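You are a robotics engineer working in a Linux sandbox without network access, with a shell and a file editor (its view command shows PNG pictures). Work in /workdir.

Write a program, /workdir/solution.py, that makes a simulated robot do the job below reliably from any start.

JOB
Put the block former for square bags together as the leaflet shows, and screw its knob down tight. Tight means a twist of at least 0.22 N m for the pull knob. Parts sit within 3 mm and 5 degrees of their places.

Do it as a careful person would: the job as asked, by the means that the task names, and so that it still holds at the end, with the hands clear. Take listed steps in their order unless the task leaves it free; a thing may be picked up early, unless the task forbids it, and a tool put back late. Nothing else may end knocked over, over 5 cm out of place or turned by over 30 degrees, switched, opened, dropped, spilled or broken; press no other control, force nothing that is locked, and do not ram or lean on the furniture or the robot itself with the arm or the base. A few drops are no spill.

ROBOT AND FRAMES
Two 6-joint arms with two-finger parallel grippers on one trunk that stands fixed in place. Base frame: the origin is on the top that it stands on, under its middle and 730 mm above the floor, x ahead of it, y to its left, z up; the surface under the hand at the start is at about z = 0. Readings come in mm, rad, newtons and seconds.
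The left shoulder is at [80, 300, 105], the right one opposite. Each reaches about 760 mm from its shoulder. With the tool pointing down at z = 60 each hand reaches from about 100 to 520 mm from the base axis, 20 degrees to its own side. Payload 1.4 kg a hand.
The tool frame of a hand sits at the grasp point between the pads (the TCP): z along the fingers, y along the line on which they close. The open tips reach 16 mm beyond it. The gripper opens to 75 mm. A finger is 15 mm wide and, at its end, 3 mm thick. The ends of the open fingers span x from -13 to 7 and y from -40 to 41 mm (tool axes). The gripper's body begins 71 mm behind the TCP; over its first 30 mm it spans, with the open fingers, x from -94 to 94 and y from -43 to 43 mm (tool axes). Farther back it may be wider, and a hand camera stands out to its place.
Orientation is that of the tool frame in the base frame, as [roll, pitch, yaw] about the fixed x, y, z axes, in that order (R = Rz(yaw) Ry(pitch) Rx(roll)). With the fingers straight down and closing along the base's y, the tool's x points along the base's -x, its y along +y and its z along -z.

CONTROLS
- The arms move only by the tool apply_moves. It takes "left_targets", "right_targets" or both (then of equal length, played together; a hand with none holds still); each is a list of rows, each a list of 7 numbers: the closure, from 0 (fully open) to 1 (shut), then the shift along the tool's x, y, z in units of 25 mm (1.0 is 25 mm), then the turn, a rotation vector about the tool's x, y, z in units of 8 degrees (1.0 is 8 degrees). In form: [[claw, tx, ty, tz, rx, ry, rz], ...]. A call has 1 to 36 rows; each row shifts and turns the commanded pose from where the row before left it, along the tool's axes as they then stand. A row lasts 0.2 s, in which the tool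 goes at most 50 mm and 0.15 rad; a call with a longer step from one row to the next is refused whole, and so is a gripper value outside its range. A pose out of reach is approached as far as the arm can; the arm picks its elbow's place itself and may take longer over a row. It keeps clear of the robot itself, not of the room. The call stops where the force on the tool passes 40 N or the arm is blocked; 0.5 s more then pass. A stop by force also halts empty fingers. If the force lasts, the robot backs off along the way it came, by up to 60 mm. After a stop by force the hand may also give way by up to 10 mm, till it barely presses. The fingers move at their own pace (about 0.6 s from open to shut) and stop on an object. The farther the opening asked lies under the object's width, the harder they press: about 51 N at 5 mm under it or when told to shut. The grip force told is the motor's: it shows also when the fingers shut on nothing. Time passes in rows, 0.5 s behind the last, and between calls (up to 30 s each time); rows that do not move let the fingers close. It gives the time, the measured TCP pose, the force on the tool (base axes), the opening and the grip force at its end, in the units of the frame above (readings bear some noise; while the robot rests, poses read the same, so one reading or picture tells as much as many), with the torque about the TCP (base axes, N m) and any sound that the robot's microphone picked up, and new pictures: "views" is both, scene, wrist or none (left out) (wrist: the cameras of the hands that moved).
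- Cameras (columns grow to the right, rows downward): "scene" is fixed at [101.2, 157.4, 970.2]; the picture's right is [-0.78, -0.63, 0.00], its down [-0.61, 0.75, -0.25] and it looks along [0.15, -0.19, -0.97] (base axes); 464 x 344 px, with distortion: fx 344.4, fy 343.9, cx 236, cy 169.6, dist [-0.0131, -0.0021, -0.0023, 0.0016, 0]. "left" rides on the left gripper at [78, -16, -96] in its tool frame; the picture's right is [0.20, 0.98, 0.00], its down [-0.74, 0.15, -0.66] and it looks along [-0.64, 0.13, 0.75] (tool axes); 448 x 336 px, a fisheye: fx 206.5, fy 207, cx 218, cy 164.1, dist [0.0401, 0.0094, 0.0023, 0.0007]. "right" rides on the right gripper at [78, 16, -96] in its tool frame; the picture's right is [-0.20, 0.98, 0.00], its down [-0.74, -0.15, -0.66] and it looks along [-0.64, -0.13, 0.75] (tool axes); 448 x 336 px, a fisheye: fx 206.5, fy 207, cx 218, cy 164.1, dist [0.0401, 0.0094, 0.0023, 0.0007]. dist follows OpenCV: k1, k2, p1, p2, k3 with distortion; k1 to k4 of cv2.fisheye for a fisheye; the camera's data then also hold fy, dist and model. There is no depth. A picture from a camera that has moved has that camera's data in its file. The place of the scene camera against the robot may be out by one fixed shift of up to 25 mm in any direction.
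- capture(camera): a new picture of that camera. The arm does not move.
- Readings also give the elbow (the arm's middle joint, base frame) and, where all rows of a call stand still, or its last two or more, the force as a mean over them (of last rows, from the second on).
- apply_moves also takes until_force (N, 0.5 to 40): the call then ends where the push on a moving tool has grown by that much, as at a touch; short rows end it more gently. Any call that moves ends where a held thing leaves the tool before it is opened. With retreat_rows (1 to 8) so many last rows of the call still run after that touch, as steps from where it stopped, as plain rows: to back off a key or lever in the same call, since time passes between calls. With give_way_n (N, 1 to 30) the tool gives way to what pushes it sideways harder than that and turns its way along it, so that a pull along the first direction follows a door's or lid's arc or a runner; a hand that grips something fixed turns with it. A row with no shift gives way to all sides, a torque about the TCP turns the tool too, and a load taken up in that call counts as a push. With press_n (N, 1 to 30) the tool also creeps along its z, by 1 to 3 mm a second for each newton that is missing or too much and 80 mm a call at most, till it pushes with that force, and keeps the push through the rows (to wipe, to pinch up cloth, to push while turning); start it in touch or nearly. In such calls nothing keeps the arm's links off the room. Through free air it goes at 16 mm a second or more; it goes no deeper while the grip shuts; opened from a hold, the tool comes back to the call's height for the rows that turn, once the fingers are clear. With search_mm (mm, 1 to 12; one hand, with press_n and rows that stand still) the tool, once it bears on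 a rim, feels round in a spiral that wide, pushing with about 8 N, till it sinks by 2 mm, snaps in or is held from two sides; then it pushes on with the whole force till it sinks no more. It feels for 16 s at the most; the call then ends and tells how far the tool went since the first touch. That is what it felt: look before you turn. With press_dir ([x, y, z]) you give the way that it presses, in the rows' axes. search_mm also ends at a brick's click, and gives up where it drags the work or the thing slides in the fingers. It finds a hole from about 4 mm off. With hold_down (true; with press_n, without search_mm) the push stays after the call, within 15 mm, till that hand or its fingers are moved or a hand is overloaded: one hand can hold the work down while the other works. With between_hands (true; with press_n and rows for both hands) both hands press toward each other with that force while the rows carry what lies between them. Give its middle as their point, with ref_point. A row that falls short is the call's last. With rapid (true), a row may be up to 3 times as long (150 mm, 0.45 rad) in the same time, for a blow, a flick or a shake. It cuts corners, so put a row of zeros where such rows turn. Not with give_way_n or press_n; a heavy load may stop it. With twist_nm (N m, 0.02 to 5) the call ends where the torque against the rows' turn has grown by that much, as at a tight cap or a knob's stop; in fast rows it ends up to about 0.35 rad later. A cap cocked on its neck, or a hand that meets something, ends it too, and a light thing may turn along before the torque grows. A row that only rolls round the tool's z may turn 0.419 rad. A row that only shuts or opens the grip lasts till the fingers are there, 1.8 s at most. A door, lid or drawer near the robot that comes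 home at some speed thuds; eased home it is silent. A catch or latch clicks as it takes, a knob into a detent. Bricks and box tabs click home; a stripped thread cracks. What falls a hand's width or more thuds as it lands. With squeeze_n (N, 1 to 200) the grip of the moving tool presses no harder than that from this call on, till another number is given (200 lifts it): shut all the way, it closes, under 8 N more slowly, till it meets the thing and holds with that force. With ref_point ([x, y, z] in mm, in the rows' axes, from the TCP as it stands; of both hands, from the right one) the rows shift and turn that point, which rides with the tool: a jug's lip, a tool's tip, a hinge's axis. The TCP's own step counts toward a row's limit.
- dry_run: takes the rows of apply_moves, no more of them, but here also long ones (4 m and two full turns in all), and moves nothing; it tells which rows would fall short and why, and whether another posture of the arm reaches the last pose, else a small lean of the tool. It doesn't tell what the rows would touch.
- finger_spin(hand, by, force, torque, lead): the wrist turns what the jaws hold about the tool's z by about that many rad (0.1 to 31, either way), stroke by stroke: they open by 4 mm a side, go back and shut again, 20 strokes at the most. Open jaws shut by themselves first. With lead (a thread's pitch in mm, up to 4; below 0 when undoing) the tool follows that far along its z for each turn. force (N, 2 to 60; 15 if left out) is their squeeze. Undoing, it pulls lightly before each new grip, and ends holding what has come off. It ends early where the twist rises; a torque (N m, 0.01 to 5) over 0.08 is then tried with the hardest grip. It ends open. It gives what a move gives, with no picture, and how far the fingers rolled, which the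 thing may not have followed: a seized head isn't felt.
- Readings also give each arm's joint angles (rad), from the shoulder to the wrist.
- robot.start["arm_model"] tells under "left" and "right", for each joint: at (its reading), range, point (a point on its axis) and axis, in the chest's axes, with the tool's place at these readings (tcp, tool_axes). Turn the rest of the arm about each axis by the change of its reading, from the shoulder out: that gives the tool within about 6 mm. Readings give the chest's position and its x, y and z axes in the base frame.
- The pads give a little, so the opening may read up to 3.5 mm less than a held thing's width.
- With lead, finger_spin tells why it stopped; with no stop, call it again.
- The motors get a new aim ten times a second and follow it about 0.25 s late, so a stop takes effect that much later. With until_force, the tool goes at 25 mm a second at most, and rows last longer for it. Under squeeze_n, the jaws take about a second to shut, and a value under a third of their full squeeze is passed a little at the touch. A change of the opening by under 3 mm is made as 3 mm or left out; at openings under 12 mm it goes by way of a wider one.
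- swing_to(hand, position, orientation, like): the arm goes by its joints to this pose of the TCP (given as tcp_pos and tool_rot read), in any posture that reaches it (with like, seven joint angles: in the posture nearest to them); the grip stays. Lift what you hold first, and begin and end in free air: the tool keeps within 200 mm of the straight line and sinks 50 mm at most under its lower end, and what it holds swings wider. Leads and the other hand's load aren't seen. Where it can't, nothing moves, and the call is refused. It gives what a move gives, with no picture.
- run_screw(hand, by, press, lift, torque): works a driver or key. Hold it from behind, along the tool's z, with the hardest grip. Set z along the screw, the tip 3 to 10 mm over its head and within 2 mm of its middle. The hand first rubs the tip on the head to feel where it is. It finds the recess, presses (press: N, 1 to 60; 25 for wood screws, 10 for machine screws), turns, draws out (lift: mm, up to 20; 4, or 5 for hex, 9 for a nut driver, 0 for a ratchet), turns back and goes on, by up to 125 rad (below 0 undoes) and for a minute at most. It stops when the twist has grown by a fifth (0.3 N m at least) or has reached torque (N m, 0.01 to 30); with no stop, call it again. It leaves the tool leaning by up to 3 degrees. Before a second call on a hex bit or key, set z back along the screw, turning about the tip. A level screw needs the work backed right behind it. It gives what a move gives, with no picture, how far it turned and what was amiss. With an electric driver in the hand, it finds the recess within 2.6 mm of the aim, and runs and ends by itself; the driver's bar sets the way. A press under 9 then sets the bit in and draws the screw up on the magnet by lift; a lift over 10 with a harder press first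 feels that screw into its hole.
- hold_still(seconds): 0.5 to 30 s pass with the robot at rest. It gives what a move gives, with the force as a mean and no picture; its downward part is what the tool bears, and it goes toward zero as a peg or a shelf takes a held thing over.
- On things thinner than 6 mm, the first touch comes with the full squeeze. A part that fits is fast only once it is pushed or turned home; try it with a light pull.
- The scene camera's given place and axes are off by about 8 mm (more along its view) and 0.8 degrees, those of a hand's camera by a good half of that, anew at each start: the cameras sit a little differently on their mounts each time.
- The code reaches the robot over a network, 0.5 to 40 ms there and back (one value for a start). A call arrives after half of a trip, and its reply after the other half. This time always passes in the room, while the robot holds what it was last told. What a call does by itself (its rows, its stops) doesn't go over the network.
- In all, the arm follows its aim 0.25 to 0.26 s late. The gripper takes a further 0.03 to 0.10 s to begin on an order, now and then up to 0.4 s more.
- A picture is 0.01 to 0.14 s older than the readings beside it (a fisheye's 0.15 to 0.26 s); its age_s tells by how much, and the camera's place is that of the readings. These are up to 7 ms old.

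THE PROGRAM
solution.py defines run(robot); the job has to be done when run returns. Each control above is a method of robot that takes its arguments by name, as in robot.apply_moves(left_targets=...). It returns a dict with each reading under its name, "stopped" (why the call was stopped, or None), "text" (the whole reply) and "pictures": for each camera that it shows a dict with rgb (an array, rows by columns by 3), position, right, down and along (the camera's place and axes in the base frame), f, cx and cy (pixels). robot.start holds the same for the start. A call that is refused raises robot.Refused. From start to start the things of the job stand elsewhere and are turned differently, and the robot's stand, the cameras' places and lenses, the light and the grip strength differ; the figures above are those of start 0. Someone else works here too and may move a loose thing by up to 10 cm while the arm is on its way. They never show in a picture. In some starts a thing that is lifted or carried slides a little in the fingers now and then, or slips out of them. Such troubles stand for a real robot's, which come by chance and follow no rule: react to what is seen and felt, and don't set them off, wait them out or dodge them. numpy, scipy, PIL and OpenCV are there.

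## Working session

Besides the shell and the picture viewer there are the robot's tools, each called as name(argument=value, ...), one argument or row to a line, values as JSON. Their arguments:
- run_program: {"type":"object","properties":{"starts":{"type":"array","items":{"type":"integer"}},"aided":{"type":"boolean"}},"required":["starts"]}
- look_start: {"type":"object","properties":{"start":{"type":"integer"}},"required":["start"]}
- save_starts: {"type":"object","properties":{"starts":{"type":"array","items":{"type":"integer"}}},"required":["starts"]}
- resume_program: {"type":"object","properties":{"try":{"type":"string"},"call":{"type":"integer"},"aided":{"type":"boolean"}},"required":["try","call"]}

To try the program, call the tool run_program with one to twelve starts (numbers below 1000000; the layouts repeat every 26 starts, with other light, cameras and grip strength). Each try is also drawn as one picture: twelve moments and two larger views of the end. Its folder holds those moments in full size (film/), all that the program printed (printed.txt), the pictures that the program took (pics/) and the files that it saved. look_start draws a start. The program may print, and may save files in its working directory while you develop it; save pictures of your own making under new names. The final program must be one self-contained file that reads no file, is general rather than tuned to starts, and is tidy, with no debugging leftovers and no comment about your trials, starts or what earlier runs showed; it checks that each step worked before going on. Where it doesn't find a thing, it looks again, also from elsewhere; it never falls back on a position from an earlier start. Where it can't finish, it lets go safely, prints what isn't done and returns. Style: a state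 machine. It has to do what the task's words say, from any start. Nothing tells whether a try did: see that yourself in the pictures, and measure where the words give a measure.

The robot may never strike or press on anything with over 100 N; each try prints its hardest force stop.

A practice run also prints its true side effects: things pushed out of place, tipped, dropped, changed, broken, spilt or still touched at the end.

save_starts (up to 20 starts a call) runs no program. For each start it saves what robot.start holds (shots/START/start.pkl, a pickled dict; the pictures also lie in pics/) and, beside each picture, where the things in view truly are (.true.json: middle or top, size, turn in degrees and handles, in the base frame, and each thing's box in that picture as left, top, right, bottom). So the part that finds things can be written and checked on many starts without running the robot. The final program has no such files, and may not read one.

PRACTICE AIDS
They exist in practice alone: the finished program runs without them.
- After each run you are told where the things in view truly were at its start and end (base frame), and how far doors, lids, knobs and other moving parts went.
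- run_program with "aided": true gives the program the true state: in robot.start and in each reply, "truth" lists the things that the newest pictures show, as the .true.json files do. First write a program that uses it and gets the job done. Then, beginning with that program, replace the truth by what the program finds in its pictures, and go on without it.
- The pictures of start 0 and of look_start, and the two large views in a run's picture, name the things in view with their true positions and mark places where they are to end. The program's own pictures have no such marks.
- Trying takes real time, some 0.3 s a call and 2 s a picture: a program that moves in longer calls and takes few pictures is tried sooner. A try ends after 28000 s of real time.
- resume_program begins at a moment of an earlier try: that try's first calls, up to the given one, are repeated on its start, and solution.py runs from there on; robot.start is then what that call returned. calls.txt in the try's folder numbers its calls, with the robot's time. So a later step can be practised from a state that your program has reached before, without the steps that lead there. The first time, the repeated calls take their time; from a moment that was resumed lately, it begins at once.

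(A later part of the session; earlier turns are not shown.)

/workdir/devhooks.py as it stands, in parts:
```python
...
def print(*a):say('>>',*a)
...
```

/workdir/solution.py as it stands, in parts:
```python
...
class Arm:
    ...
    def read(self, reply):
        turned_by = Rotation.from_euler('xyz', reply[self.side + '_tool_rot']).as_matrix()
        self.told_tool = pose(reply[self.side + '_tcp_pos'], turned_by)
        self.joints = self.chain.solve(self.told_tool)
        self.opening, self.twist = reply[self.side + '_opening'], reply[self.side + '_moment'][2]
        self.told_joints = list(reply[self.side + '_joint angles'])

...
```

```bash
cd /workdir && cat src/f_arm.py src/h_room.py
```

```text
# ----------------------------------------------------------------------------
# An arm: where it truly is, what room it takes, and how it is moved
# ----------------------------------------------------------------------------
class Trouble(Exception):
    """A step did not work out."""


class Stopped(Trouble):
    """The robot ended a move early."""


def spread_of(mm, degrees):
    return np.r_[np.broadcast_to(mm, 3), np.broadcast_to(degrees, 3) * DEG]


STAND, OFFSET, SAG, DRIFT, MOUNT = (slice(6 * index, 6 * index + 6) for index in range(5))
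ARM_DOUBT = np.r_[spread_of(4.0, 0.8), np.full(6, 1.4 * DEG), np.array([0, 0.1, 0.3, 1.2, 2.0, 0]) * DEG,
                  spread_of(0.7, 0.22), spread_of((2.6, 2.8, 4.8), 0.4)]
# Per joint, in rad: how far the command has to lead it either way, the least move that it makes
# cleanly, and the error that is not worth a move; then by how many rows it trails the shoulder
FRICTION_LEAD = np.array([[-5, -13, -20, -14, -12, -9], [5, 11, 7, 10, 12, 9]]) * 1e-3
RUN_UP = np.array([14, 14, 25, 25, 20, 20]) * 1e-3
JOINT_TOLERANCE = np.array([1.0, 1.5, 1.5, 1.5, 1.5, 5.0]) * 1e-3
SLOWNESS = np.array([0, 0, 0, 0.5, 0.4, 0.4])
STIFFNESS = np.array([80, 80, 80, 20, 20, 20])


@functools.lru_cache(maxsize=None)
def hand_balls(side, opening):
    """Balls (x, y, z, radius) that cover the hand, fingers first."""
    balls = []
    for sign, z in itertools.product((1, -1), (14, 7, 0, -10, -22, -36, -54)):
        radius = np.interp(-z, (-14, 14, 56), (2.0, 3.6, 12.5))
        front, back = 7 - radius, np.interp(-z, (-16, 33, 56), (-6, -41, -60)) + radius
        for x in np.linspace(back, front, 3 if z > -15 else 4):
            balls.append((x, sign * (opening / 2 + radius), z, radius))
    balls += [(x, y, -80, 17) for x in (-82, -56, -30, -4) for y in (-38, -13, 13, 38)]
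    toward = -16 if side == 'left' else 16
    balls += [(-44, 0, -112, 36), (10, 0, -112, 16), (35, toward / 3, -112, 15), (58, toward / 2, -112, 16),
              (85, toward, -105, 25)]
    return np.array(balls, float)


class Arm:
    def __init__(self, rig, side):
        start = rig.robot.start
        self.rig, self.side = rig, side
        self.inward = -1 if side == 'left' else 1
        self.chain = Chain(start['arm_model'][side], np.array(start['chest position']))
        self.read(start)
        self.command, self.in_step = self.told_tool, False
        self.cast = colour_cast(start['pictures'][side]['rgb'])
        self.dazzled = np.mean(start['pictures'][side]['rgb'].min(2) > 245) > 0.4
        self.told_mount = inverse(self.told_tool) @ Picture(start['pictures'][side], self.cast).told_pose
        self.errors, self.checked = np.zeros(len(ARM_DOUBT)), False
        self.looked_from = self.joints
        self.leads = collections.defaultdict(FRICTION_LEAD.copy)
        self.closure, self.load = 0.0, None
        rig.belief.enrol(self, ARM_DOUBT)

    def read(self, reply):
        turned_by = Rotation.from_euler('xyz', reply[self.side + '_tool_rot']).as_matrix()
        self.told_tool = pose(reply[self.side + '_tcp_pos'], turned_by)
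        self.joints = self.chain.solve(self.told_tool)
        self.opening, self.twist = reply[self.side + '_opening'], reply[self.side + '_moment'][2]
        self.told_joints = list(reply[self.side + '_joint angles'])

    def correct(self, step):
        self.errors += step

    # Where it truly is
    def stand(self):
        return pose(self.chain.base) @ nudge(self.errors[STAND]) @ pose(-self.chain.base)

    def bend(self, joints):
        return self.errors[OFFSET] + self.errors[SAG] * self.chain.gravity(joints)

    def tool(self, joints=None):
        joints = self.joints if joints is None else joints
        return self.stand() @ self.chain.forward(joints + self.bend(joints)) @ nudge(self.errors[DRIFT])

    def mount(self):
        return self.told_mount @ nudge(self.errors[MOUNT])

    def solve(self, tools):
        """The joint readings at which the tool truly stands in these poses."""
        true = self.chain.solve(inverse(self.stand()) @ tools @ inverse(nudge(self.errors[DRIFT])))
        return true - self.bend(true - self.bend(true))

    def slack(self, tools):
        return self.chain.slack(self.solve(tools))

    def eased(self, tool):
        """Joints for a pose, leaning it outward as little as the joints' ranges call for."""
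        outward = tool[:3, 3] - self.chain.base
        axis = np.cross(outward, UP) / length(outward[:2])
        joints = self.solve(np.array([spun(tool, tool[:3, 3], lean * DEG, axis) for lean in range(0, 62, 2)]))
        return joints[np.minimum(self.chain.slack(joints), 0.06).argmax()]

    def posture(self, bearing, radius, height, lean, roll=0.0):
        """Joints for a pose given round the arm's base; bearing and roll count toward the other arm."""
        heading = self.inward * bearing * DEG
        spot = self.chain.base + (radius * np.cos(heading), radius * np.sin(heading), height)
        return self.solve(aimed(spot, heading + self.inward * roll * DEG, lean * DEG))

    def balls(self, joints, opening, load=None):
        """Centres and radii of balls that cover hand, load, wrist and forearm, for a batch of joints."""
        (_, elbow, hinge, wrist), swung, axes = self.chain.frames(joints + self.bend(joints))
        hand = hand_balls(self.side, round(opening))
        if load is not None:
            points = carry(load.frame, load.shape.points[::len(load.shape.points) // 70])
            hand = np.vstack([hand, np.c_[points, np.ones(len(points))]])
        centres = wrist[:, None] + (hand[:, :3] + self.chain.reach) @ axes.transpose(0, 2, 1)
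        links = [wrist, wrist + 58 * swung[..., 0], *np.linspace(hinge, elbow, 5)]
        centres = np.concatenate([centres, np.stack(links, 1)], 1)
        return carry(self.stand(), centres), np.r_[hand[:, 3], np.full(len(links), 46.0)]

    # How it is moved
    @property
    def lead(self):
        return self.leads[self.load and self.load.kind]

    def lead_for(self, way):
        return np.where(way > 0, self.lead[1], self.lead[0])

    def waypoints(self, start, end, pace):
        """A straight line in joint space, cut into rows."""
        marks = self.chain.forward(np.linspace(start, end, 9))
        steps = np.array([step_between(a, b) for a, b in zip(marks, marks[1:])])
        count = 8 * max(np.linalg.norm(steps[:, :3], axis=1).max() / pace,
                        np.linalg.norm(steps[:, 3:], axis=1).max() / min(0.12, pace / 200))
        return list(np.linspace(start, end, max(1, int(np.ceil(count))) + 1)[1:])

    def row(self, step=np.zeros(6)):
        return [float(value) for value in np.r_[self.closure, step[:3] / 25, step[3:] / (8 * DEG)]]

    def send(self, rows, **options):
        for first in range(0, len(rows), 36):
            reply = self.rig.call('apply_moves', **{self.side + '_targets': rows[first:first + 36]}, **options)
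            if reply['stopped'] or 'out of reach' in reply['text']:
                self.command, self.in_step = self.told_tool, False
                raise Stopped(f"the {self.side} arm stopped: {reply['stopped'] or 'out of reach'}")
        return reply

    def follow(self, path, pace=30.0, **options):
        """Take the command through these joint angles, with the slow wrist joints a little ahead."""
        marks = [self.chain.solve(self.command)]
        for joints in path + path[-1:]:
            marks += self.waypoints(marks[-1], joints, pace)
        ahead = marks[1:] + SLOWNESS * np.clip(np.diff(marks, axis=0), -0.03, 0.03)
        low, high = self.chain.limits.T
        rows = []
        for tool in self.chain.forward(np.clip(ahead, low + 0.01, high - 0.01)):
            rows.append(self.row(step_between(self.command, tool)))
            self.command = tool
        return self.send(rows, **options)

    def glide(self, goal, way, learning, pace, run_up=None):
        """Command each joint as far beyond its goal as friction held it back before; way 0 leaves it at rest."""
        resting = (self.chain.solve(self.command) + self.joints + self.lead.mean(0)) / 2
        path = [] if run_up is None else [goal - run_up + self.lead_for(each) for each in (-way, -way, way)]
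        self.follow([np.where(way == 0, resting, joints) for joints in path + [goal + self.lead_for(way)]], pace)
        self.lead[(way > 0).astype(int), np.arange(6)] += np.clip(goal - self.joints, -learning, learning) * (way != 0)
        np.clip(self.lead, FRICTION_LEAD - 0.05, FRICTION_LEAD + 0.05, out=self.lead)

    def miss(self, goal, point):
        """How far, in mm, a point of the tool is from its goal; height and turn count for less."""
        tool = self.tool()
        off = carry(tool, point) - carry(goal, point)
        return max(length(off[:2]), abs(off[2]) / 2, length(step_between(tool, goal)[3:]) / DEG / 1.5)

    def settle(self, goal, tolerance, point):
        """Come down to a pose exactly: joints stick, so each try repeats the same short run from above."""
        joints = self.solve(goal)
        if self.chain.slack(joints) < 0.005:
            raise Trouble(f'a pose is out of reach for the {self.side} arm')
        run_up = 4 * (joints - self.solve(shift(z=2.5) @ goal))
        way = np.where(run_up < 0, -1, 1)
        for attempt in range(9):
            miss = self.miss(goal, point)
            if miss < tolerance * (1 + attempt / 8):
                return
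            if miss > 6 and attempt > 2:
                self.lead[:] = FRICTION_LEAD
                raise Trouble(f'the {self.side} arm does not come to rest where it should')
            wrong = np.abs(joints - self.joints) > JOINT_TOLERANCE
            wrong[1:4] = True
            self.glide(joints, way * wrong, 0.02, 6.0, way * np.maximum(np.abs(run_up), RUN_UP))

    def creep(self, poses, point=np.zeros(3), give=np.inf, learning=0.004, pace=6.0):
        """Go through poses one by one; False if something held the hand back by more than it may give."""
        course = carry(poses[-1], point) - carry(self.tool(), point)
        before = self.joints
        for goal in poses:
            joints = self.eased(goal)
            step, error = joints - before, joints - self.joints
            way = np.where(np.abs(step) > 0.005, np.sign(step), np.sign(error) * (np.abs(error) > 0.005))
            self.glide(joints, way, learning, pace)
            before = joints
            if (carry(goal, point) - carry(self.tool(), point)) @ course > give * length(course):
                return False
        return True

    def sweep(self, poses, push=0.0, **options):
        """Go through closely spaced poses in one run, pushing straight down with so many newtons."""
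        joints = self.solve(np.array(poses))
        if not (self.chain.slack(joints) > 0).all():
            raise Trouble(f'a pose is out of reach for the {self.side} arm')
        heights = self.chain.forward(joints[-1] + 1e-3 * np.eye(7, 6))[:, 2, 3]
        way = np.clip(np.gradient(joints, axis=0) / 0.004, -1, 1)
        friction = self.lead.mean(0) + way * (self.lead[1] - self.lead[0]) / 2
        self.follow(list(joints + friction - push * (heights[:6] - heights[6]) / STIFFNESS)[1:], 24.0, **options)

    def can_reach(self, tool):
        """Ask the robot whether it would go straight to a pose, or shy away from its own body."""
        row = self.row(step_between(self.command, self.chain.forward(self.solve(tool))))
        return 'fall short' not in self.rig.robot.dry_run(**{self.side + '_targets': [row]})['text']

    def relax(self):
        """Stop pushing against whatever the hand has met."""
        self.follow([self.joints + self.lead.mean(0)])

    def set_opening(self, opening, **options):
        self.closure = 1 - opening / FULL_OPENING
        self.send([self.row()] * 2, **options)

    def picture(self):
        return self.send([self.row()], views='wrist')['pictures'][self.side]

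    def get_in_step(self):
        """After a stop the command is only roughly known; in free air, set it anew."""
        if not self.in_step:
            angles = Rotation.from_matrix(self.told_tool[:3, :3]).as_euler('xyz')
            self.command, self.in_step = self.told_tool, True
            self.rig.call('swing_to', hand=self.side, position=self.command[:3, 3].tolist(),
                          orientation=angles.tolist(), like=self.told_joints)


class Rig:
    def __init__(self, robot):
        self.robot, self.belief = robot, Belief()
        self.arms = [Arm(self, side) for side in ('left', 'right')]
        self.arms[0].other, self.arms[1].other = self.arms[::-1]
        self.seeing = [arm for arm in self.arms if not arm.dazzled]

    def call(self, control, **arguments):
        try:
            reply = getattr(self.robot, control)(**arguments)
        except self.robot.Refused as refusal:
            raise Trouble(f'{control} was refused: {refusal}') from refusal
        for arm in self.arms:
            arm.read(reply)
        return reply
# ----------------------------------------------------------------------------
# Keeping clear of things, and finding a way between them
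# ----------------------------------------------------------------------------
MARGIN, WALL_DOUBT = 22.0, 6.0
JOINT_TRAVEL = np.array([350, 400, 300, 170, 170, 110])
POST = box((-36, -36, 0), (36, 36, 1000))
POST_FOOT_RADIUS, ARM_FOOT_RADIUS = 53.0, 68.0


def leaflet_planes(margin):
    planes = LEAFLET.planes[0].copy()
    planes[:, 3] -= margin + 35 * np.abs(planes[:, 0])
    return np.vstack([planes, (0, 0, 1, -LEAFLET_RIDGE[2] - 12)])


class Room:
    """What one arm has to keep clear of: convex bodies, table and wall, the arms' feet and maybe the other arm."""

    def __init__(self, scene, arm, parts=None, extra=(), with_other=True):
        self.scene, self.arm = scene, arm
        if parts is None:
            parts = [part for part in scene.parts if part.holder is not arm]
            parts += [Part(SEATS[name].kind, place) for name, place in scene.doubtful_seats()]
        bodies = [planes @ inverse(part.where()) for part in parts for planes in part.shape.boxes]
        strays = np.array([each.errors[STAND][:3] * (1, 1, 0) for each in scene.rig.arms])
        feet, post = strays + [each.chain.base for each in scene.rig.arms], strays.mean(0)
        bodies += [box(foot - MOUNTING_PLATE, foot + MOUNTING_PLATE) for foot in feet] + [POST @ pose(-post)]
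        bodies += [leaflet_planes(scene.leaflet_margin) @ inverse(scene.leaflet), *extra]
        self.planes = np.array(bodies, np.float32).transpose(1, 0, 2).reshape(-1, 4)
        self.balls = np.array([(*foot[:2], z, ARM_FOOT_RADIUS) for foot in feet for z in (15, 60, 105)]
                              + [(*post[:2], z, POST_FOOT_RADIUS) for z in (10, 40, 70)])
        if with_other:
            centres, radii = arm.other.balls(arm.other.joints[None], arm.other.opening)
            self.balls = np.vstack([self.balls, np.c_[centres[0], radii + 8]])

    def gaps(self, centres, radii):
        """The distance of each ball from the nearest body."""
        flat = centres.reshape(-1, 3).astype(np.float32)
        gaps = (self.planes[:, :3] @ flat.T + self.planes[:, 3:]).reshape(6, -1, len(flat)).max(0).min(0)
        gaps = np.minimum(gaps, (self.scene.wall[:, :3] @ flat.T + self.scene.wall[:, 3:]).min(0) - WALL_DOUBT)
        gaps = np.minimum(gaps, np.where(self.scene.clutter_at(flat), flat[:, 2] - CLUTTER_HEIGHT, np.inf))
        gaps = np.minimum(gaps, (cdist(self.balls[:, :3], flat) - self.balls[:, 3:]).min(0))
        return gaps.reshape(centres.shape[:-1]) - radii

    def clearance(self, joints, opening, load=None):
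        """For each set of joints: the gap to the nearest thing, and the height of the lowest point."""
        result = []
        for batch in np.array_split(joints, len(joints) // 300 + 1):
            centres, radii = self.arm.balls(batch, opening, load)
            heights = centres[..., 2] - radii
            gaps = np.minimum(self.gaps(centres, radii).min(1), heights[:, radii > 14].min(1))
            result.append(np.stack([gaps, heights.min(1)], 1))
        return np.vstack(result)

    def viewpoints(self, target, distances):
        """The joints at which the hand's camera has a free view of a point, and the camera's places."""
        arm, tools, eyes = self.arm, [], []
        for heading, lean, distance in itertools.product(range(-150, 181, 30), (5, 20, 35), distances):
            tool = aimed((0, 0, 0), heading * DEG, lean * DEG)
            eyes.append(target - distance * aimed((0, 0, 0), heading * DEG, (lean + 20) * DEG)[:3, 2])
            tools.append(pose(eyes[-1] - carry(tool, arm.mount()[:3, 3])) @ tool)
        joints, eyes = np.nan_to_num(arm.solve(np.array(tools))), np.array(eyes)
        in_sight = self.gaps(np.linspace(eyes, 0.35 * eyes + 0.65 * target, 8), 0).min(0) > 0
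        free = (arm.chain.slack(joints) > 0.08) & (self.clearance(joints, arm.opening) > (MARGIN, 110)).all(1)
        return joints[free & in_sight], eyes[free & in_sight]

    def route(self, goal):
        """Postures that lead to the goal, over the parts' tops if that can be done."""
        arm = self.arm
        nodes = [arm.joints, goal]
        for tool in arm.tool(arm.joints), arm.tool(goal):
            inward = (arm.chain.base - tool[:3, 3]) * (1, 1, 0) / length((arm.chain.base - tool[:3, 3])[:2])
            nodes += [arm.eased(pose(up * UP + back * inward) @ tool)
                      for up in (40, 90, 150, 200) for back in (0, up / 2)]
        nodes += [arm.posture(bearing, radius, height, lean) for bearing in range(-80, 101, 20)
                  for radius, height, lean in ((200, 265, 30), (320, 265, 32), (200, 350, 45), (420, 270, 45))]
        dice = np.random.default_rng(0)
        strewn = list(arm.joints + dice.random((600, 6)) * (goal - arm.joints) + dice.normal(0, 0.4, (600, 6)))
        for height, margin, more in ((STUD_TOP + 12, MARGIN, []), (50, MARGIN, []), (20, MARGIN / 2, []),
                                     (20, MARGIN / 2, strewn)):
            usable = nodes[:2] + [node for node in nodes[2:] + more if arm.chain.slack(node) > 0.03]
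            path = self.shortest_way(np.array(usable), np.array([margin, height]))
            if path:
                return path
        raise Trouble(f'there is no free way for the {arm.side} arm')

    def shortest_way(self, nodes, wanted):
        """The wanted gap and height have to be kept, except close to the two ends, where less is there."""
        arm = self.arm
        ends = self.clearance(nodes[:2], arm.opening, arm.load) - (1.5, 4)
        spots = arm.chain.forward(nodes[:2])[:, :3, 3]

        def free(joints):
            away = cdist(arm.chain.forward(joints)[:, :3, 3], spots)[..., None]
            needed = np.minimum(wanted, (ends + away * (0.15, 0.45)).min(1))
            return (self.clearance(joints, arm.opening, arm.load) >= needed).all(1)

        nodes = nodes[free(nodes)]
        costs, checked = cdist(nodes * JOINT_TRAVEL, nodes * JOINT_TRAVEL) + 30, set()
        while True:
            distances, previous = dijkstra(costs, indices=0, return_predecessors=True)
            if np.isinf(distances[1]):
                return None
            path = [1]
            while path[0]:
                path.insert(0, previous[path[0]])
            for edge in set(zip(path, path[1:])) - checked:
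                if free(np.linspace(*nodes[list(edge)], int(costs[edge] / 14) + 2)).all():
                    checked.add(edge)
                else:
                    costs[edge] = costs[edge[::-1]] = np.inf
            if checked.issuperset(zip(path, path[1:])):
                return list(nodes[path[1:]])
```

```bash
cd /workdir && cp solution.py tmp/solution_v5.py && python3 - <<'E'
import ast,re,collections
s=open('solution.py').read();t=ast.parse(s)
names=collections.Counter(re.findall(r'[A-Za-z_]\w*',s))
defs=[n.name for n in ast.walk(t) if isinstance(n,(ast.FunctionDef,ast.ClassDef))]
tops=[x.id for n in t.body if isinstance(n,ast.Assign) for g in n.targets for x in ast.walk(g) if isinstance(x,ast.Name)]
print('used once:',[d for d in defs+tops if names[d]<2])
E
md5sum solution.py
```

```text
used once: []
c42f9c0d65fea65744e0393d41a36a06  solution.py
```

run_program(
  starts=[300,301,302,303,304,305,306,307,308,309,310,311],
)

```text
start 300: the program ran to its end; ended at 1094 s after 610 calls; force stops 0; side effects: none; picture: runs/060_start300/film.png
truly, at the start (base frame, mm): former sole middle [461.0, 54.0, 63.0], turned 147.0 degrees; core block middle [180.0, 87.0, 50.0], turned -122.0 degrees; filler block middle [319.0, 144.0, 50.0], turned 142.0 degrees; gusset block middle [315.0, 341.0, 50.0], turned -117.0 degrees; filler block middle [201.0, -15.0, 50.0], turned 45.0 degrees; gusset block middle [198.0, -145.0, 50.0], turned 153.0 degrees; cover plate middle [319.0, -147.0, 6.0], turned 43.0 degrees; pull knob middle [531.0, 214.0, 18.0], turned 10.0 degrees; leaflet middle [482.0, -241.0, 133.0], turned -134.0 degrees
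truly, at the end (base frame, mm): former sole middle [317.0, 42.0, 63.0], turned 93.0 degrees; core block middle [317.0, 42.0, 56.0], turned -85.0 degrees; filler block middle [315.0, 77.0, 56.0], turned 95.0 degrees; gusset block middle [314.0, 98.0, 56.0], turned 95.0 degrees; filler block middle [321.0, 6.0, 56.0], turned -85.0 degrees; gusset block middle [322.0, -15.0, 56.0], turned -86.0 degrees; cover plate middle [317.0, 42.0, 112.0], turned 93.0 degrees; pull knob middle [317.0, 42.0, 135.0], turned -99.0 degrees; leaflet middle [482.0, -241.0, 133.0], turned -134.0 degrees
the left hand takes the filler to a free spot
the left hand takes the sole to its seat
the left hand takes the core to its seat
the left hand takes the filler to its seat
the right hand takes the filler to a free spot
the left hand takes the filler to its seat
the left hand takes the gusset to its seat
the left hand takes the gusset to a free spot
the left hand takes the gusset to its seat
the right hand takes the cover to its seat
the left hand takes the knob to its seat
The former is put together, and its knob is tight with 0.43 N m.

start 301: the program ran to its end; ended at 956 s after 532 calls; force stops 0; side effects: none; picture: runs/060_start301/film.png
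truly, at the start (base frame, mm): former sole middle [393.0, 11.0, 63.0], turned -53.0 degrees; core block middle [220.0, 221.0, 50.0], turned -160.0 degrees; filler block middle [362.0, 155.0, 50.0], turned 90.0 degrees; gusset block middle [283.0, 72.0, 50.0], turned 6.0 degrees; filler block middle [259.0, -192.0, 50.0], turned 166.0 degrees; gusset block middle [220.0, -56.0, 50.0], turned 16.0 degrees; cover plate middle [399.0, -174.0, 6.0], turned 81.0 degrees; pull knob middle [327.0, 227.0, 18.0], turned 77.0 degrees; leaflet middle [594.0, 53.0, 133.0], turned -87.0 degrees; banded white bag stack middle [610.0, 560.0, 19.0], turned 2.0 degrees
truly, at the end (base frame, mm): former sole middle [160.0, 76.0, 63.0], turned -105.0 degrees; core block middle [160.0, 77.0, 56.0], turned 75.0 degrees; filler block middle [169.0, 111.0, 56.0], turned 75.0 degrees; gusset block middle [175.0, 133.0, 56.0], turned 74.0 degrees; filler block middle [150.0, 43.0, 56.0], turned -105.0 degrees; gusset block middle [145.0, 22.0, 56.0], turned -105.0 degrees; cover plate middle [160.0, 76.0, 112.0], turned 75.0 degrees; pull knob middle [160.0, 76.0, 135.0], turned 176.0 degrees
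the left hand takes the sole to its seat
the left hand takes the core to its seat
the right hand takes the filler to its seat
the left hand takes the filler to its seat
the left hand takes the gusset to its seat
the right hand takes the gusset to a free spot
the right hand takes the gusset to its seat
the right hand takes the cover to its seat
the left hand takes the knob to its seat
The former is put together, and its knob is tight with 0.47 N m.

start 302: the program ran to its end; ended at 1001 s after 571 calls; force stops 0; side effects: none; picture: runs/060_start302/film.png
truly, at the start (base frame, mm): former sole middle [545.0, 316.0, 63.0], turned 36.0 degrees; core block middle [485.0, 432.0, 50.0], turned 74.0 degrees; filler block middle [281.0, 232.0, 50.0], turned 32.0 degrees; gusset block middle [398.0, 287.0, 50.0], turned 102.0 degrees; filler block middle [364.0, -24.0, 50.0], turned 107.0 degrees; gusset block middle [275.0, 112.0, 50.0], turned 80.0 degrees; cover plate middle [111.0, -159.0, 6.0], turned -64.0 degrees; pull knob middle [470.0, -27.0, 18.0], turned -45.0 degrees; leaflet middle [597.0, -132.0, 133.0], turned -133.0 degrees
truly, at the end (base frame, mm): former sole middle [206.0, -24.0, 63.0], turned -84.0 degrees; core block middle [207.0, -25.0, 56.0], turned -84.0 degrees; filler block middle [210.0, -60.0, 56.0], turned -84.0 degrees; gusset block middle [213.0, -82.0, 56.0], turned -84.0 degrees; filler block middle [203.0, 11.0, 56.0], turned 96.0 degrees; gusset block middle [200.0, 32.0, 56.0], turned 96.0 degrees; cover plate middle [206.0, -24.0, 112.0], turned -84.0 degrees; pull knob middle [206.0, -24.0, 135.0], turned -67.0 degrees
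the left hand takes the sole to its seat
the left hand takes the core to its seat
the right hand takes the filler to its seat
the left hand takes the filler to its seat
the left hand takes the gusset to its seat
the left hand takes the gusset to its seat
the right hand takes the cover to a free spot
the right hand takes the cover to a free spot
the right hand takes the cover to its seat
the right hand takes the knob to its seat
The former is put together, and its knob is tight with 0.46 N m.

start 303: the program ran to its end; ended at 1064 s after 623 calls; force stops 0; side effects: none; picture: runs/060_start303/film.png
truly, at the start (base frame, mm): former sole middle [466.0, 254.0, 63.0], turned 25.0 degrees; core block middle [307.0, 192.0, 50.0], turned 180.0 degrees; filler block middle [581.0, 317.0, 50.0], turned 112.0 degrees; gusset block middle [485.0, 85.0, 50.0], turned 41.0 degrees; filler block middle [385.0, 122.0, 50.0], turned 135.0 degrees; gusset block middle [128.0, -38.0, 50.0], turned -108.0 degrees; cover plate middle [142.0, 56.0, 6.0], turned -46.0 degrees; pull knob middle [399.0, 356.0, 18.0], turned 113.0 degrees; leaflet middle [598.0, -34.0, 133.0], turned -139.0 degrees
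truly, at the end (base frame, mm): former sole middle [283.0, 48.0, 63.0], turned -65.0 degrees; core block middle [283.0, 48.0, 56.0], turned 115.0 degrees; filler block middle [298.0, 16.0, 56.0], turned -65.0 degrees; gusset block middle [258.0, 101.0, 56.0], turned 116.0 degrees; filler block middle [268.0, 81.0, 56.0], turned 115.0 degrees; gusset block middle [306.0, -3.0, 56.0], turned -66.0 degrees; cover plate middle [283.0, 48.0, 112.0], turned -65.0 degrees; pull knob middle [283.0, 48.0, 135.0], turned -75.0 degrees
the left hand takes the sole to its seat
the left hand takes the core to its seat
the left hand takes the filler to its seat
the left hand takes the filler to a free spot
the left hand takes the filler to its seat
the left hand takes the gusset to its seat
the left hand takes the gusset to a free spot
the left hand takes the gusset to its seat
the left hand takes the cover to its seat
the left hand takes the knob to its seat
The former is put together, and its knob is tight with 0.44 N m.

start 304: the program ran to its end; ended at 949 s after 536 calls; force stops 0; side effects: none; picture: runs/060_start304/film.png
truly, at the start (base frame, mm): former sole middle [185.0, 40.0, 63.0], turned -103.0 degrees; core block middle [283.0, 173.0, 50.0], turned 82.0 degrees; filler block middle [436.0, 235.0, 50.0], turned -133.0 degrees; gusset block middle [299.0, 351.0, 50.0], turned 158.0 degrees; filler block middle [303.0, 82.0, 50.0], turned -48.0 degrees; gusset block middle [437.0, 89.0, 50.0], turned -19.0 degrees; cover plate middle [406.0, -38.0, 6.0], turned 102.0 degrees; pull knob middle [170.0, 268.0, 18.0], turned 98.0 degrees; leaflet middle [636.0, 202.0, 133.0], turned -97.0 degrees
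truly, at the end (base frame, mm): former sole middle [234.0, -32.0, 63.0], turned -47.0 degrees; core block middle [234.0, -33.0, 56.0], turned 133.0 degrees; filler block middle [211.0, -7.0, 56.0], turned 133.0 degrees; gusset block middle [196.0, 9.0, 56.0], turned 133.0 degrees; filler block middle [258.0, -58.0, 56.0], turned -47.0 degrees; gusset block middle [273.0, -74.0, 56.0], turned -47.0 degrees; cover plate middle [234.0, -33.0, 112.0], turned 133.0 degrees; pull knob middle [234.0, -32.0, 135.0], turned 115.0 degrees
the left hand takes the sole to its seat
the left hand takes the core to its seat
the left hand takes the filler to its seat
the left hand takes the filler to its seat
the left hand takes the gusset to its seat
the left hand takes the gusset to its seat
the left hand takes the cover to its seat
grasp: the cover is no longer seen
the right hand takes the cover to its seat
the left hand takes the knob to a free spot
the right hand takes the knob to its seat
The former is put together, and its knob is tight with 0.49 N m.

start 305: the program ran to its end; ended at 962 s after 518 calls; force stops 0; side effects: none; picture: runs/060_start305/film.png
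truly, at the start (base frame, mm): former sole middle [319.0, 239.0, 63.0], turned -12.0 degrees; core block middle [461.0, 322.0, 50.0], turned 179.0 degrees; filler block middle [478.0, 178.0, 50.0], turned 82.0 degrees; gusset block middle [697.0, 346.0, 50.0], turned -127.0 degrees; filler block middle [280.0, 119.0, 50.0], turned -51.0 degrees; gusset block middle [368.0, 139.0, 50.0], turned 131.0 degrees; cover plate middle [95.0, 115.0, 6.0], turned 26.0 degrees; pull knob middle [369.0, 525.0, 18.0], turned 68.0 degrees; leaflet middle [622.0, 56.0, 133.0], turned -144.0 degrees
truly, at the end (base frame, mm): former sole middle [214.0, -60.0, 63.0], turned -78.0 degrees; core block middle [214.0, -60.0, 56.0], turned 102.0 degrees; filler block middle [206.0, -26.0, 56.0], turned 102.0 degrees; gusset block middle [226.0, -116.0, 56.0], turned -77.0 degrees; filler block middle [222.0, -95.0, 56.0], turned -77.0 degrees; gusset block middle [202.0, -6.0, 56.0], turned 102.0 degrees; cover plate middle [214.0, -61.0, 112.0], turned 103.0 degrees; pull knob middle [214.0, -60.0, 135.0], turned -60.0 degrees
the left hand takes the sole to its seat
the left hand takes the core to its seat
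the left hand takes the filler to its seat
the left hand takes the filler to its seat
the left hand takes the gusset to its seat
the left hand takes the gusset to a free spot
the left hand takes the gusset to its seat
the left hand takes the cover to its seat
the left hand takes the knob to its seat
The former is put together, and its knob is tight with 0.48 N m.

start 306: the program ran to its end; ended at 1673 s after 592 calls; force stops 0; side effects: none; picture: runs/060_start306/film.png
truly, at the start (base frame, mm): former sole middle [119.0, 73.0, 63.0], turned 102.0 degrees; core block middle [359.0, -10.0, 50.0], turned -132.0 degrees; filler block middle [300.0, 505.0, 50.0], turned 113.0 degrees; gusset block middle [265.0, 322.0, 50.0], turned 134.0 degrees; filler block middle [249.0, -162.0, 50.0], turned -79.0 degrees; gusset block middle [299.0, 124.0, 50.0], turned -101.0 degrees; cover plate middle [62.0, -109.0, 6.0], turned 1.0 degrees; pull knob middle [400.0, 84.0, 18.0], turned -43.0 degrees; leaflet middle [595.0, 115.0, 133.0], turned -94.0 degrees; banded white bag stack middle [610.0, 660.0, 19.0], turned 2.0 degrees
truly, at the end (base frame, mm): former sole middle [212.0, 1.0, 63.0], turned 106.0 degrees; core block middle [213.0, 1.0, 56.0], turned -73.0 degrees; filler block middle [203.0, 35.0, 56.0], turned 107.0 degrees; gusset block middle [198.0, 55.0, 56.0], turned 107.0 degrees; filler block middle [223.0, -34.0, 56.0], turned -72.0 degrees; cover plate middle [212.0, 1.0, 112.0], turned -73.0 degrees; pull knob middle [100.0, -29.0, 17.0], turned -102.0 degrees
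the left hand takes the sole to its seat
the right hand takes the core to its seat
the right hand takes the filler to its seat
the left hand takes the filler to its seat
the left hand takes the gusset to its seat
bring: the left arm stopped: stopped in row 5 (left hand): the held thing left the tool; the commanded pose is now the measured one
the gusset has slipped out of the hand
the left hand takes the gusset to its seat
the right hand takes the gusset to a free spot
set_down: the right arm stopped: stopped in row 12 (right hand): the held thing left the tool; the commanded pose is now the measured one
the gusset has slipped out of the hand
the right hand takes the gusset to a free spot
the right hand takes the gusset to a free spot
the right hand takes the gusset to its seat
the right hand takes the cover to its seat
grasp: the right arm stopped: stopped in row 5 (right hand): the held thing left the tool; the commanded pose is now the measured one
the cover has slipped out of the hand
the right hand takes the cover to its seat
the right hand takes the cover to its seat
the right hand takes the cover to its seat
the left hand takes the knob to its seat
wind: the jaws did not shut on the knob
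plan: the knob cannot be taken
plan: the knob cannot be taken
plan: the knob cannot be taken
plan: the knob cannot be taken
plan: the knob cannot be taken
plan: the knob cannot be taken
plan: the knob cannot be taken
plan: the knob cannot be taken
plan: the knob cannot be taken
plan: the knob cannot be taken
plan: the knob cannot be taken
plan: the knob cannot be taken
plan: the knob cannot be taken
plan: the knob cannot be taken
plan: the knob cannot be taken
plan: the knob cannot be taken
plan: the knob cannot be taken
plan: the knob cannot be taken
plan: the knob cannot be taken
plan: the knob cannot be taken
Not done: the knob is not in place; the knob is not screwed down tight

start 307: the program ran to its end; ended at 970 s after 544 calls; force stops 0; side effects: none; picture: runs/060_start307/film.png
truly, at the start (base frame, mm): former sole middle [385.0, 196.0, 63.0], turned -1.0 degrees; core block middle [356.0, -32.0, 50.0], turned 96.0 degrees; filler block middle [155.0, 72.0, 50.0], turned -84.0 degrees; gusset block middle [128.0, -79.0, 50.0], turned -168.0 degrees; filler block middle [469.0, -258.0, 50.0], turned -20.0 degrees; gusset block middle [264.0, -350.0, 50.0], turned 31.0 degrees; cover plate middle [292.0, -147.0, 6.0], turned -32.0 degrees; pull knob middle [301.0, 59.0, 18.0], turned 155.0 degrees; leaflet middle [622.0, -58.0, 133.0], turned -89.0 degrees; banded white bag stack middle [660.0, 510.0, 19.0], turned 2.0 degrees
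truly, at the end (base frame, mm): former sole middle [207.0, 17.0, 63.0], turned -78.0 degrees; core block middle [207.0, 17.0, 56.0], turned 101.0 degrees; filler block middle [214.0, -18.0, 56.0], turned -79.0 degrees; gusset block middle [218.0, -38.0, 56.0], turned -79.0 degrees; filler block middle [201.0, 51.0, 56.0], turned 101.0 degrees; gusset block middle [197.0, 72.0, 56.0], turned 101.0 degrees; cover plate middle [206.0, 16.0, 112.0], turned -78.0 degrees; pull knob middle [207.0, 17.0, 135.0], turned -11.0 degrees
the left hand takes the filler to a free spot
the left hand takes the sole to its seat
the left hand takes the core to its seat
the right hand takes the filler to its seat
the left hand takes the filler to its seat
the right hand takes the gusset to its seat
the left hand takes the gusset to its seat
the left hand takes the cover to its seat
the right hand takes the knob to its seat
The former is put together, and its knob is tight with 0.51 N m.

start 308: the program ran to its end; ended at 1149 s after 636 calls; force stops 0; side effects: none; picture: runs/060_start308/film.png
truly, at the start (base frame, mm): former sole middle [135.0, 43.0, 63.0], turned 140.0 degrees; core block middle [376.0, 303.0, 50.0], turned -68.0 degrees; filler block middle [298.0, -42.0, 50.0], turned 118.0 degrees; gusset block middle [396.0, 0.0, 50.0], turned 107.0 degrees; filler block middle [332.0, 172.0, 50.0], turned 31.0 degrees; gusset block middle [457.0, -82.0, 50.0], turned 92.0 degrees; cover plate middle [281.0, -164.0, 6.0], turned -2.0 degrees; pull knob middle [262.0, 84.0, 18.0], turned -111.0 degrees; leaflet middle [639.0, -18.0, 133.0], turned -93.0 degrees; banded white bag stack middle [660.0, 610.0, 19.0], turned 2.0 degrees
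truly, at the end (base frame, mm): former sole middle [173.0, 25.0, 63.0], turned 86.0 degrees; core block middle [173.0, 25.0, 56.0], turned -94.0 degrees; filler block middle [176.0, 60.0, 56.0], turned 86.0 degrees; gusset block middle [170.0, -31.0, 56.0], turned -94.0 degrees; filler block middle [171.0, -10.0, 56.0], turned -94.0 degrees; gusset block middle [178.0, 81.0, 56.0], turned 86.0 degrees; cover plate middle [174.0, 25.0, 112.0], turned -94.0 degrees; pull knob middle [173.0, 25.0, 135.0], turned 156.0 degrees
the right hand takes the sole to its seat
the left hand takes the core to its seat
the right hand takes the filler to its seat
the left hand takes the filler to its seat
the right hand takes the gusset to its seat
the right hand takes the gusset to a free spot
the left hand takes the gusset to its seat
the right hand takes the cover to its seat
bring: the right arm stopped: stopped in row 6 (right hand): the held thing left the tool; the commanded pose is now the measured one
the cover has slipped out of the hand
the left hand takes the cover to its seat
the right hand takes the knob to its seat
The former is put together, and its knob is tight with 0.50 N m.

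start 309: the program ran to its end; ended at 1391 s after 752 calls; force stops 0; side effects: none; picture: runs/060_start309/film.png
truly, at the start (base frame, mm): former sole middle [457.0, -149.0, 63.0], turned 110.0 degrees; core block middle [449.0, 142.0, 50.0], turned -168.0 degrees; filler block middle [172.0, 187.0, 50.0], turned -126.0 degrees; gusset block middle [368.0, 210.0, 50.0], turned 119.0 degrees; filler block middle [212.0, -174.0, 50.0], turned -119.0 degrees; gusset block middle [357.0, -226.0, 50.0], turned -102.0 degrees; cover plate middle [283.0, -343.0, 6.0], turned -147.0 degrees; pull knob middle [207.0, 126.0, 18.0], turned -90.0 degrees; leaflet middle [660.0, 56.0, 133.0], turned -93.0 degrees; banded white bag stack middle [660.0, 510.0, 19.0], turned 2.0 degrees
truly, at the end (base frame, mm): former sole middle [210.0, -84.0, 63.0], turned 72.0 degrees; core block middle [210.0, -83.0, 56.0], turned 72.0 degrees; filler block middle [221.0, -50.0, 56.0], turned 72.0 degrees; gusset block middle [228.0, -29.0, 56.0], turned 72.0 degrees; filler block middle [199.0, -117.0, 56.0], turned -108.0 degrees; gusset block middle [192.0, -136.0, 56.0], turned -108.0 degrees; cover plate middle [211.0, -84.0, 112.0], turned -108.0 degrees; pull knob middle [210.0, -84.0, 135.0], turned 171.0 degrees
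the right hand takes the sole to its seat
the left hand takes the core to its seat
the left hand takes the filler to its seat
the left hand takes the filler to its seat
the right hand takes the gusset to its seat
the left hand takes the gusset to its seat
the first gusset does not sit right
the right hand takes the gusset to its seat
the right hand takes the cover to its seat
the right hand takes the knob to its seat
grasp: the knob is no longer seen
the left hand takes the knob to its seat
start_thread: a pose is out of reach for the left arm
set_down: the left arm stopped: stopped in row 11 (left hand): the arm was blocked (hand on something outside); the commanded pose is now the measured one
release: the knob is not seen where it was put
the cover does not sit right
the right hand takes the cover to its seat
the right hand takes the knob to a free spot
the right hand takes the knob to its seat
The former is put together, and its knob is tight with 0.46 N m.

start 310: the program ran to its end; ended at 1021 s after 554 calls; force stops 0; side effects: none; picture: runs/060_start310/film.png
truly, at the start (base frame, mm): former sole middle [323.0, -29.0, 63.0], turned -76.0 degrees; core block middle [469.0, -213.0, 50.0], turned -29.0 degrees; filler block middle [220.0, 39.0, 50.0], turned -96.0 degrees; gusset block middle [245.0, -137.0, 50.0], turned 11.0 degrees; filler block middle [368.0, -347.0, 50.0], turned -127.0 degrees; gusset block middle [524.0, -354.0, 50.0], turned -59.0 degrees; cover plate middle [523.0, -481.0, 6.0], turned 60.0 degrees; pull knob middle [377.0, -243.0, 18.0], turned 103.0 degrees; banded white bag stack middle [247.0, 474.0, 19.0], turned 47.0 degrees; leaflet middle [699.0, -9.0, 133.0], turned -40.0 degrees
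truly, at the end (base frame, mm): former sole middle [341.0, -6.0, 63.0], turned -109.0 degrees; core block middle [341.0, -6.0, 56.0], turned 71.0 degrees; filler block middle [353.0, 27.0, 56.0], turned 71.0 degrees; gusset block middle [324.0, -60.0, 56.0], turned -109.0 degrees; filler block middle [330.0, -40.0, 56.0], turned -109.0 degrees; gusset block middle [361.0, 46.0, 56.0], turned 71.0 degrees; cover plate middle [341.0, -7.0, 112.0], turned 71.0 degrees; pull knob middle [341.0, -6.0, 135.0], turned 53.0 degrees; banded white bag stack middle [247.0, 474.0, 19.0], turned 47.0 degrees
the left hand takes the sole to its seat
the right hand takes the core to its seat
the right hand takes the filler to its seat
the left hand takes the filler to a free spot
the right hand takes the filler to its seat
the right hand takes the gusset to its seat
the left hand takes the gusset to its seat
the right hand takes the cover to its seat
the right hand takes the knob to its seat
The former is put together, and its knob is tight with 0.45 N m.

start 311: the program ran to its end; ended at 1027 s after 589 calls; force stops 0; side effects: none; picture: runs/060_start311/film.png
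truly, at the start (base frame, mm): former sole middle [383.0, -16.0, 63.0], turned -166.0 degrees; core block middle [655.0, 75.0, 50.0], turned -142.0 degrees; filler block middle [385.0, 170.0, 50.0], turned 33.0 degrees; gusset block middle [484.0, -149.0, 50.0], turned -69.0 degrees; filler block middle [260.0, -122.0, 50.0], turned 89.0 degrees; gusset block middle [117.0, -81.0, 50.0], turned -176.0 degrees; cover plate middle [245.0, 86.0, 6.0], turned 3.0 degrees; pull knob middle [455.0, 140.0, 18.0], turned 154.0 degrees; leaflet middle [480.0, -334.0, 133.0], turned -177.0 degrees
truly, at the end (base frame, mm): former sole middle [279.0, 42.0, 63.0], turned 99.0 degrees; core block middle [279.0, 41.0, 56.0], turned 99.0 degrees; filler block middle [285.0, 6.0, 56.0], turned -81.0 degrees; gusset block middle [289.0, -15.0, 56.0], turned -81.0 degrees; filler block middle [274.0, 76.0, 56.0], turned 99.0 degrees; gusset block middle [270.0, 97.0, 56.0], turned 99.0 degrees; cover plate middle [279.0, 41.0, 112.0], turned -81.0 degrees; pull knob middle [279.0, 42.0, 135.0], turned -8.0 degrees; leaflet middle [480.0, -334.0, 133.0], turned -177.0 degrees
the left hand takes the cover to a free spot
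the left hand takes the sole to its seat
the left hand takes the core to a free spot
the left hand takes the core to its seat
the left hand takes the filler to its seat
the left hand takes the filler to its seat
the left hand takes the gusset to its seat
the right hand takes the gusset to a free spot
the left hand takes the gusset to its seat
the left hand takes the gusset to a free spot
the left hand takes the gusset to its seat
the left hand takes the cover to its seat
the left hand takes the knob to its seat
The former is put together, and its knob is tight with 0.45 N m.
```

```bash
cd /workdir && ls runs/060_start306 && ls runs/060_start306/pics | wc -l && ls runs/060_start306/pics | grep png | tail -22 | tr '\n' ' ' && tail -75 runs/060_start306/calls.txt | awk '{printf "%s:%s:%s ",$1,$2,$4}'; echo; cat mont.py
```

```text
calls.txt
film
film.png
pics
printed.txt
solution.py
278
599_right.png 601_right.png 604_right.png 606_right.png 609_right.png 612_left.png 615_left.png 617_left.png 620_left.png 623_right.png 626_right.png 628_right.png 630_right.png 633_right.png 636_left.png 639_left.png 641_left.png 643_left.png 647_right.png 649_right.png 651_right.png 654_right.png 518:920.4:apply_moves 519:921.2:apply_moves 520:922.9:apply_moves 521:924.0:apply_moves 522:925.4:apply_moves 523:928.3:apply_moves 524:929.3:apply_moves 525:930.4:apply_moves 526:931.6:apply_moves 527:932.5:apply_moves 528:933.6:apply_moves 529:939.6:apply_moves 530:940.4:apply_moves 531:942.9:apply_moves 532:945.1:apply_moves 533:946.2:apply_moves 534:947.1:apply_moves 535:948.5:apply_moves 536:950.0:apply_moves 537:953.3:apply_moves 538:954.0:apply_moves 539:956.7:apply_moves 540:957.5:apply_moves 541:960.0:apply_moves 542:960.8:apply_moves 543:965.1:apply_moves 544:969.7:apply_moves 545:970.4:apply_moves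 546:972.8:apply_moves 547:973.5:apply_moves 548:1006.7:apply_moves 549:1007.4:apply_moves 550:1041.2:apply_moves 551:1041.9:apply_moves 552:1075.5:apply_moves 553:1076.2:apply_moves 554:1112.0:apply_moves 555:1116.8:apply_moves 556:1117.5:apply_moves 557:1150.1:apply_moves 558:1150.8:apply_moves 559:1184.8:apply_moves 560:1185.5:apply_moves 561:1217.7:apply_moves 562:1218.4:apply_moves 563:1253.2:apply_moves 564:1258.0:apply_moves 565:1258.7:apply_moves 566:1290.2:apply_moves 567:1291.0:apply_moves 568:1324.1:apply_moves 569:1324.9:apply_moves 570:1356.4:apply_moves 571:1357.1:apply_moves 572:1388.8:apply_moves 573:1389.5:apply_moves 574:1425.3:apply_moves 575:1430.1:apply_moves 576:1430.8:apply_moves 577:1463.0:apply_moves 578:1463.7:apply_moves 579:1497.7:apply_moves 580:1498.4:apply_moves 581:1530.5:apply_moves 582:1531.3:apply_moves 583:1566.0:apply_moves 584:1570.8:apply_moves 585:1571.6:apply_moves 586:1603.1:apply_moves 587:1603.9:apply_moves 588:1637.0:apply_moves 589:1637.8:apply_moves 590:1667.7:apply_moves 591:1668.4:apply_moves 592:1673.3:apply_moves 
import sys, cv2, numpy as np
def mont(ims, cols, out, scale=1):
    ims=[cv2.imread(i) if isinstance(i,str) else i for i in ims]
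    h=max(i.shape[0] for i in ims); w=max(i.shape[1] for i in ims)
    rows=(len(ims)+cols-1)//cols
    M=np.zeros((rows*h,cols*w,3),np.uint8)
    for k,i in enumerate(ims):
        M[(k//cols)*h:(k//cols)*h+i.shape[0],(k%cols)*w:(k%cols)*w+i.shape[1]]=i
    if scale!=1: M=cv2.resize(M,None,fx=scale,fy=scale,interpolation=cv2.INTER_CUBIC)
    cv2.imwrite(out,M)
if __name__=='__main__':
    mont(sys.argv[4:],int(sys.argv[2]),sys.argv[1],float(sys.argv[3]))
```

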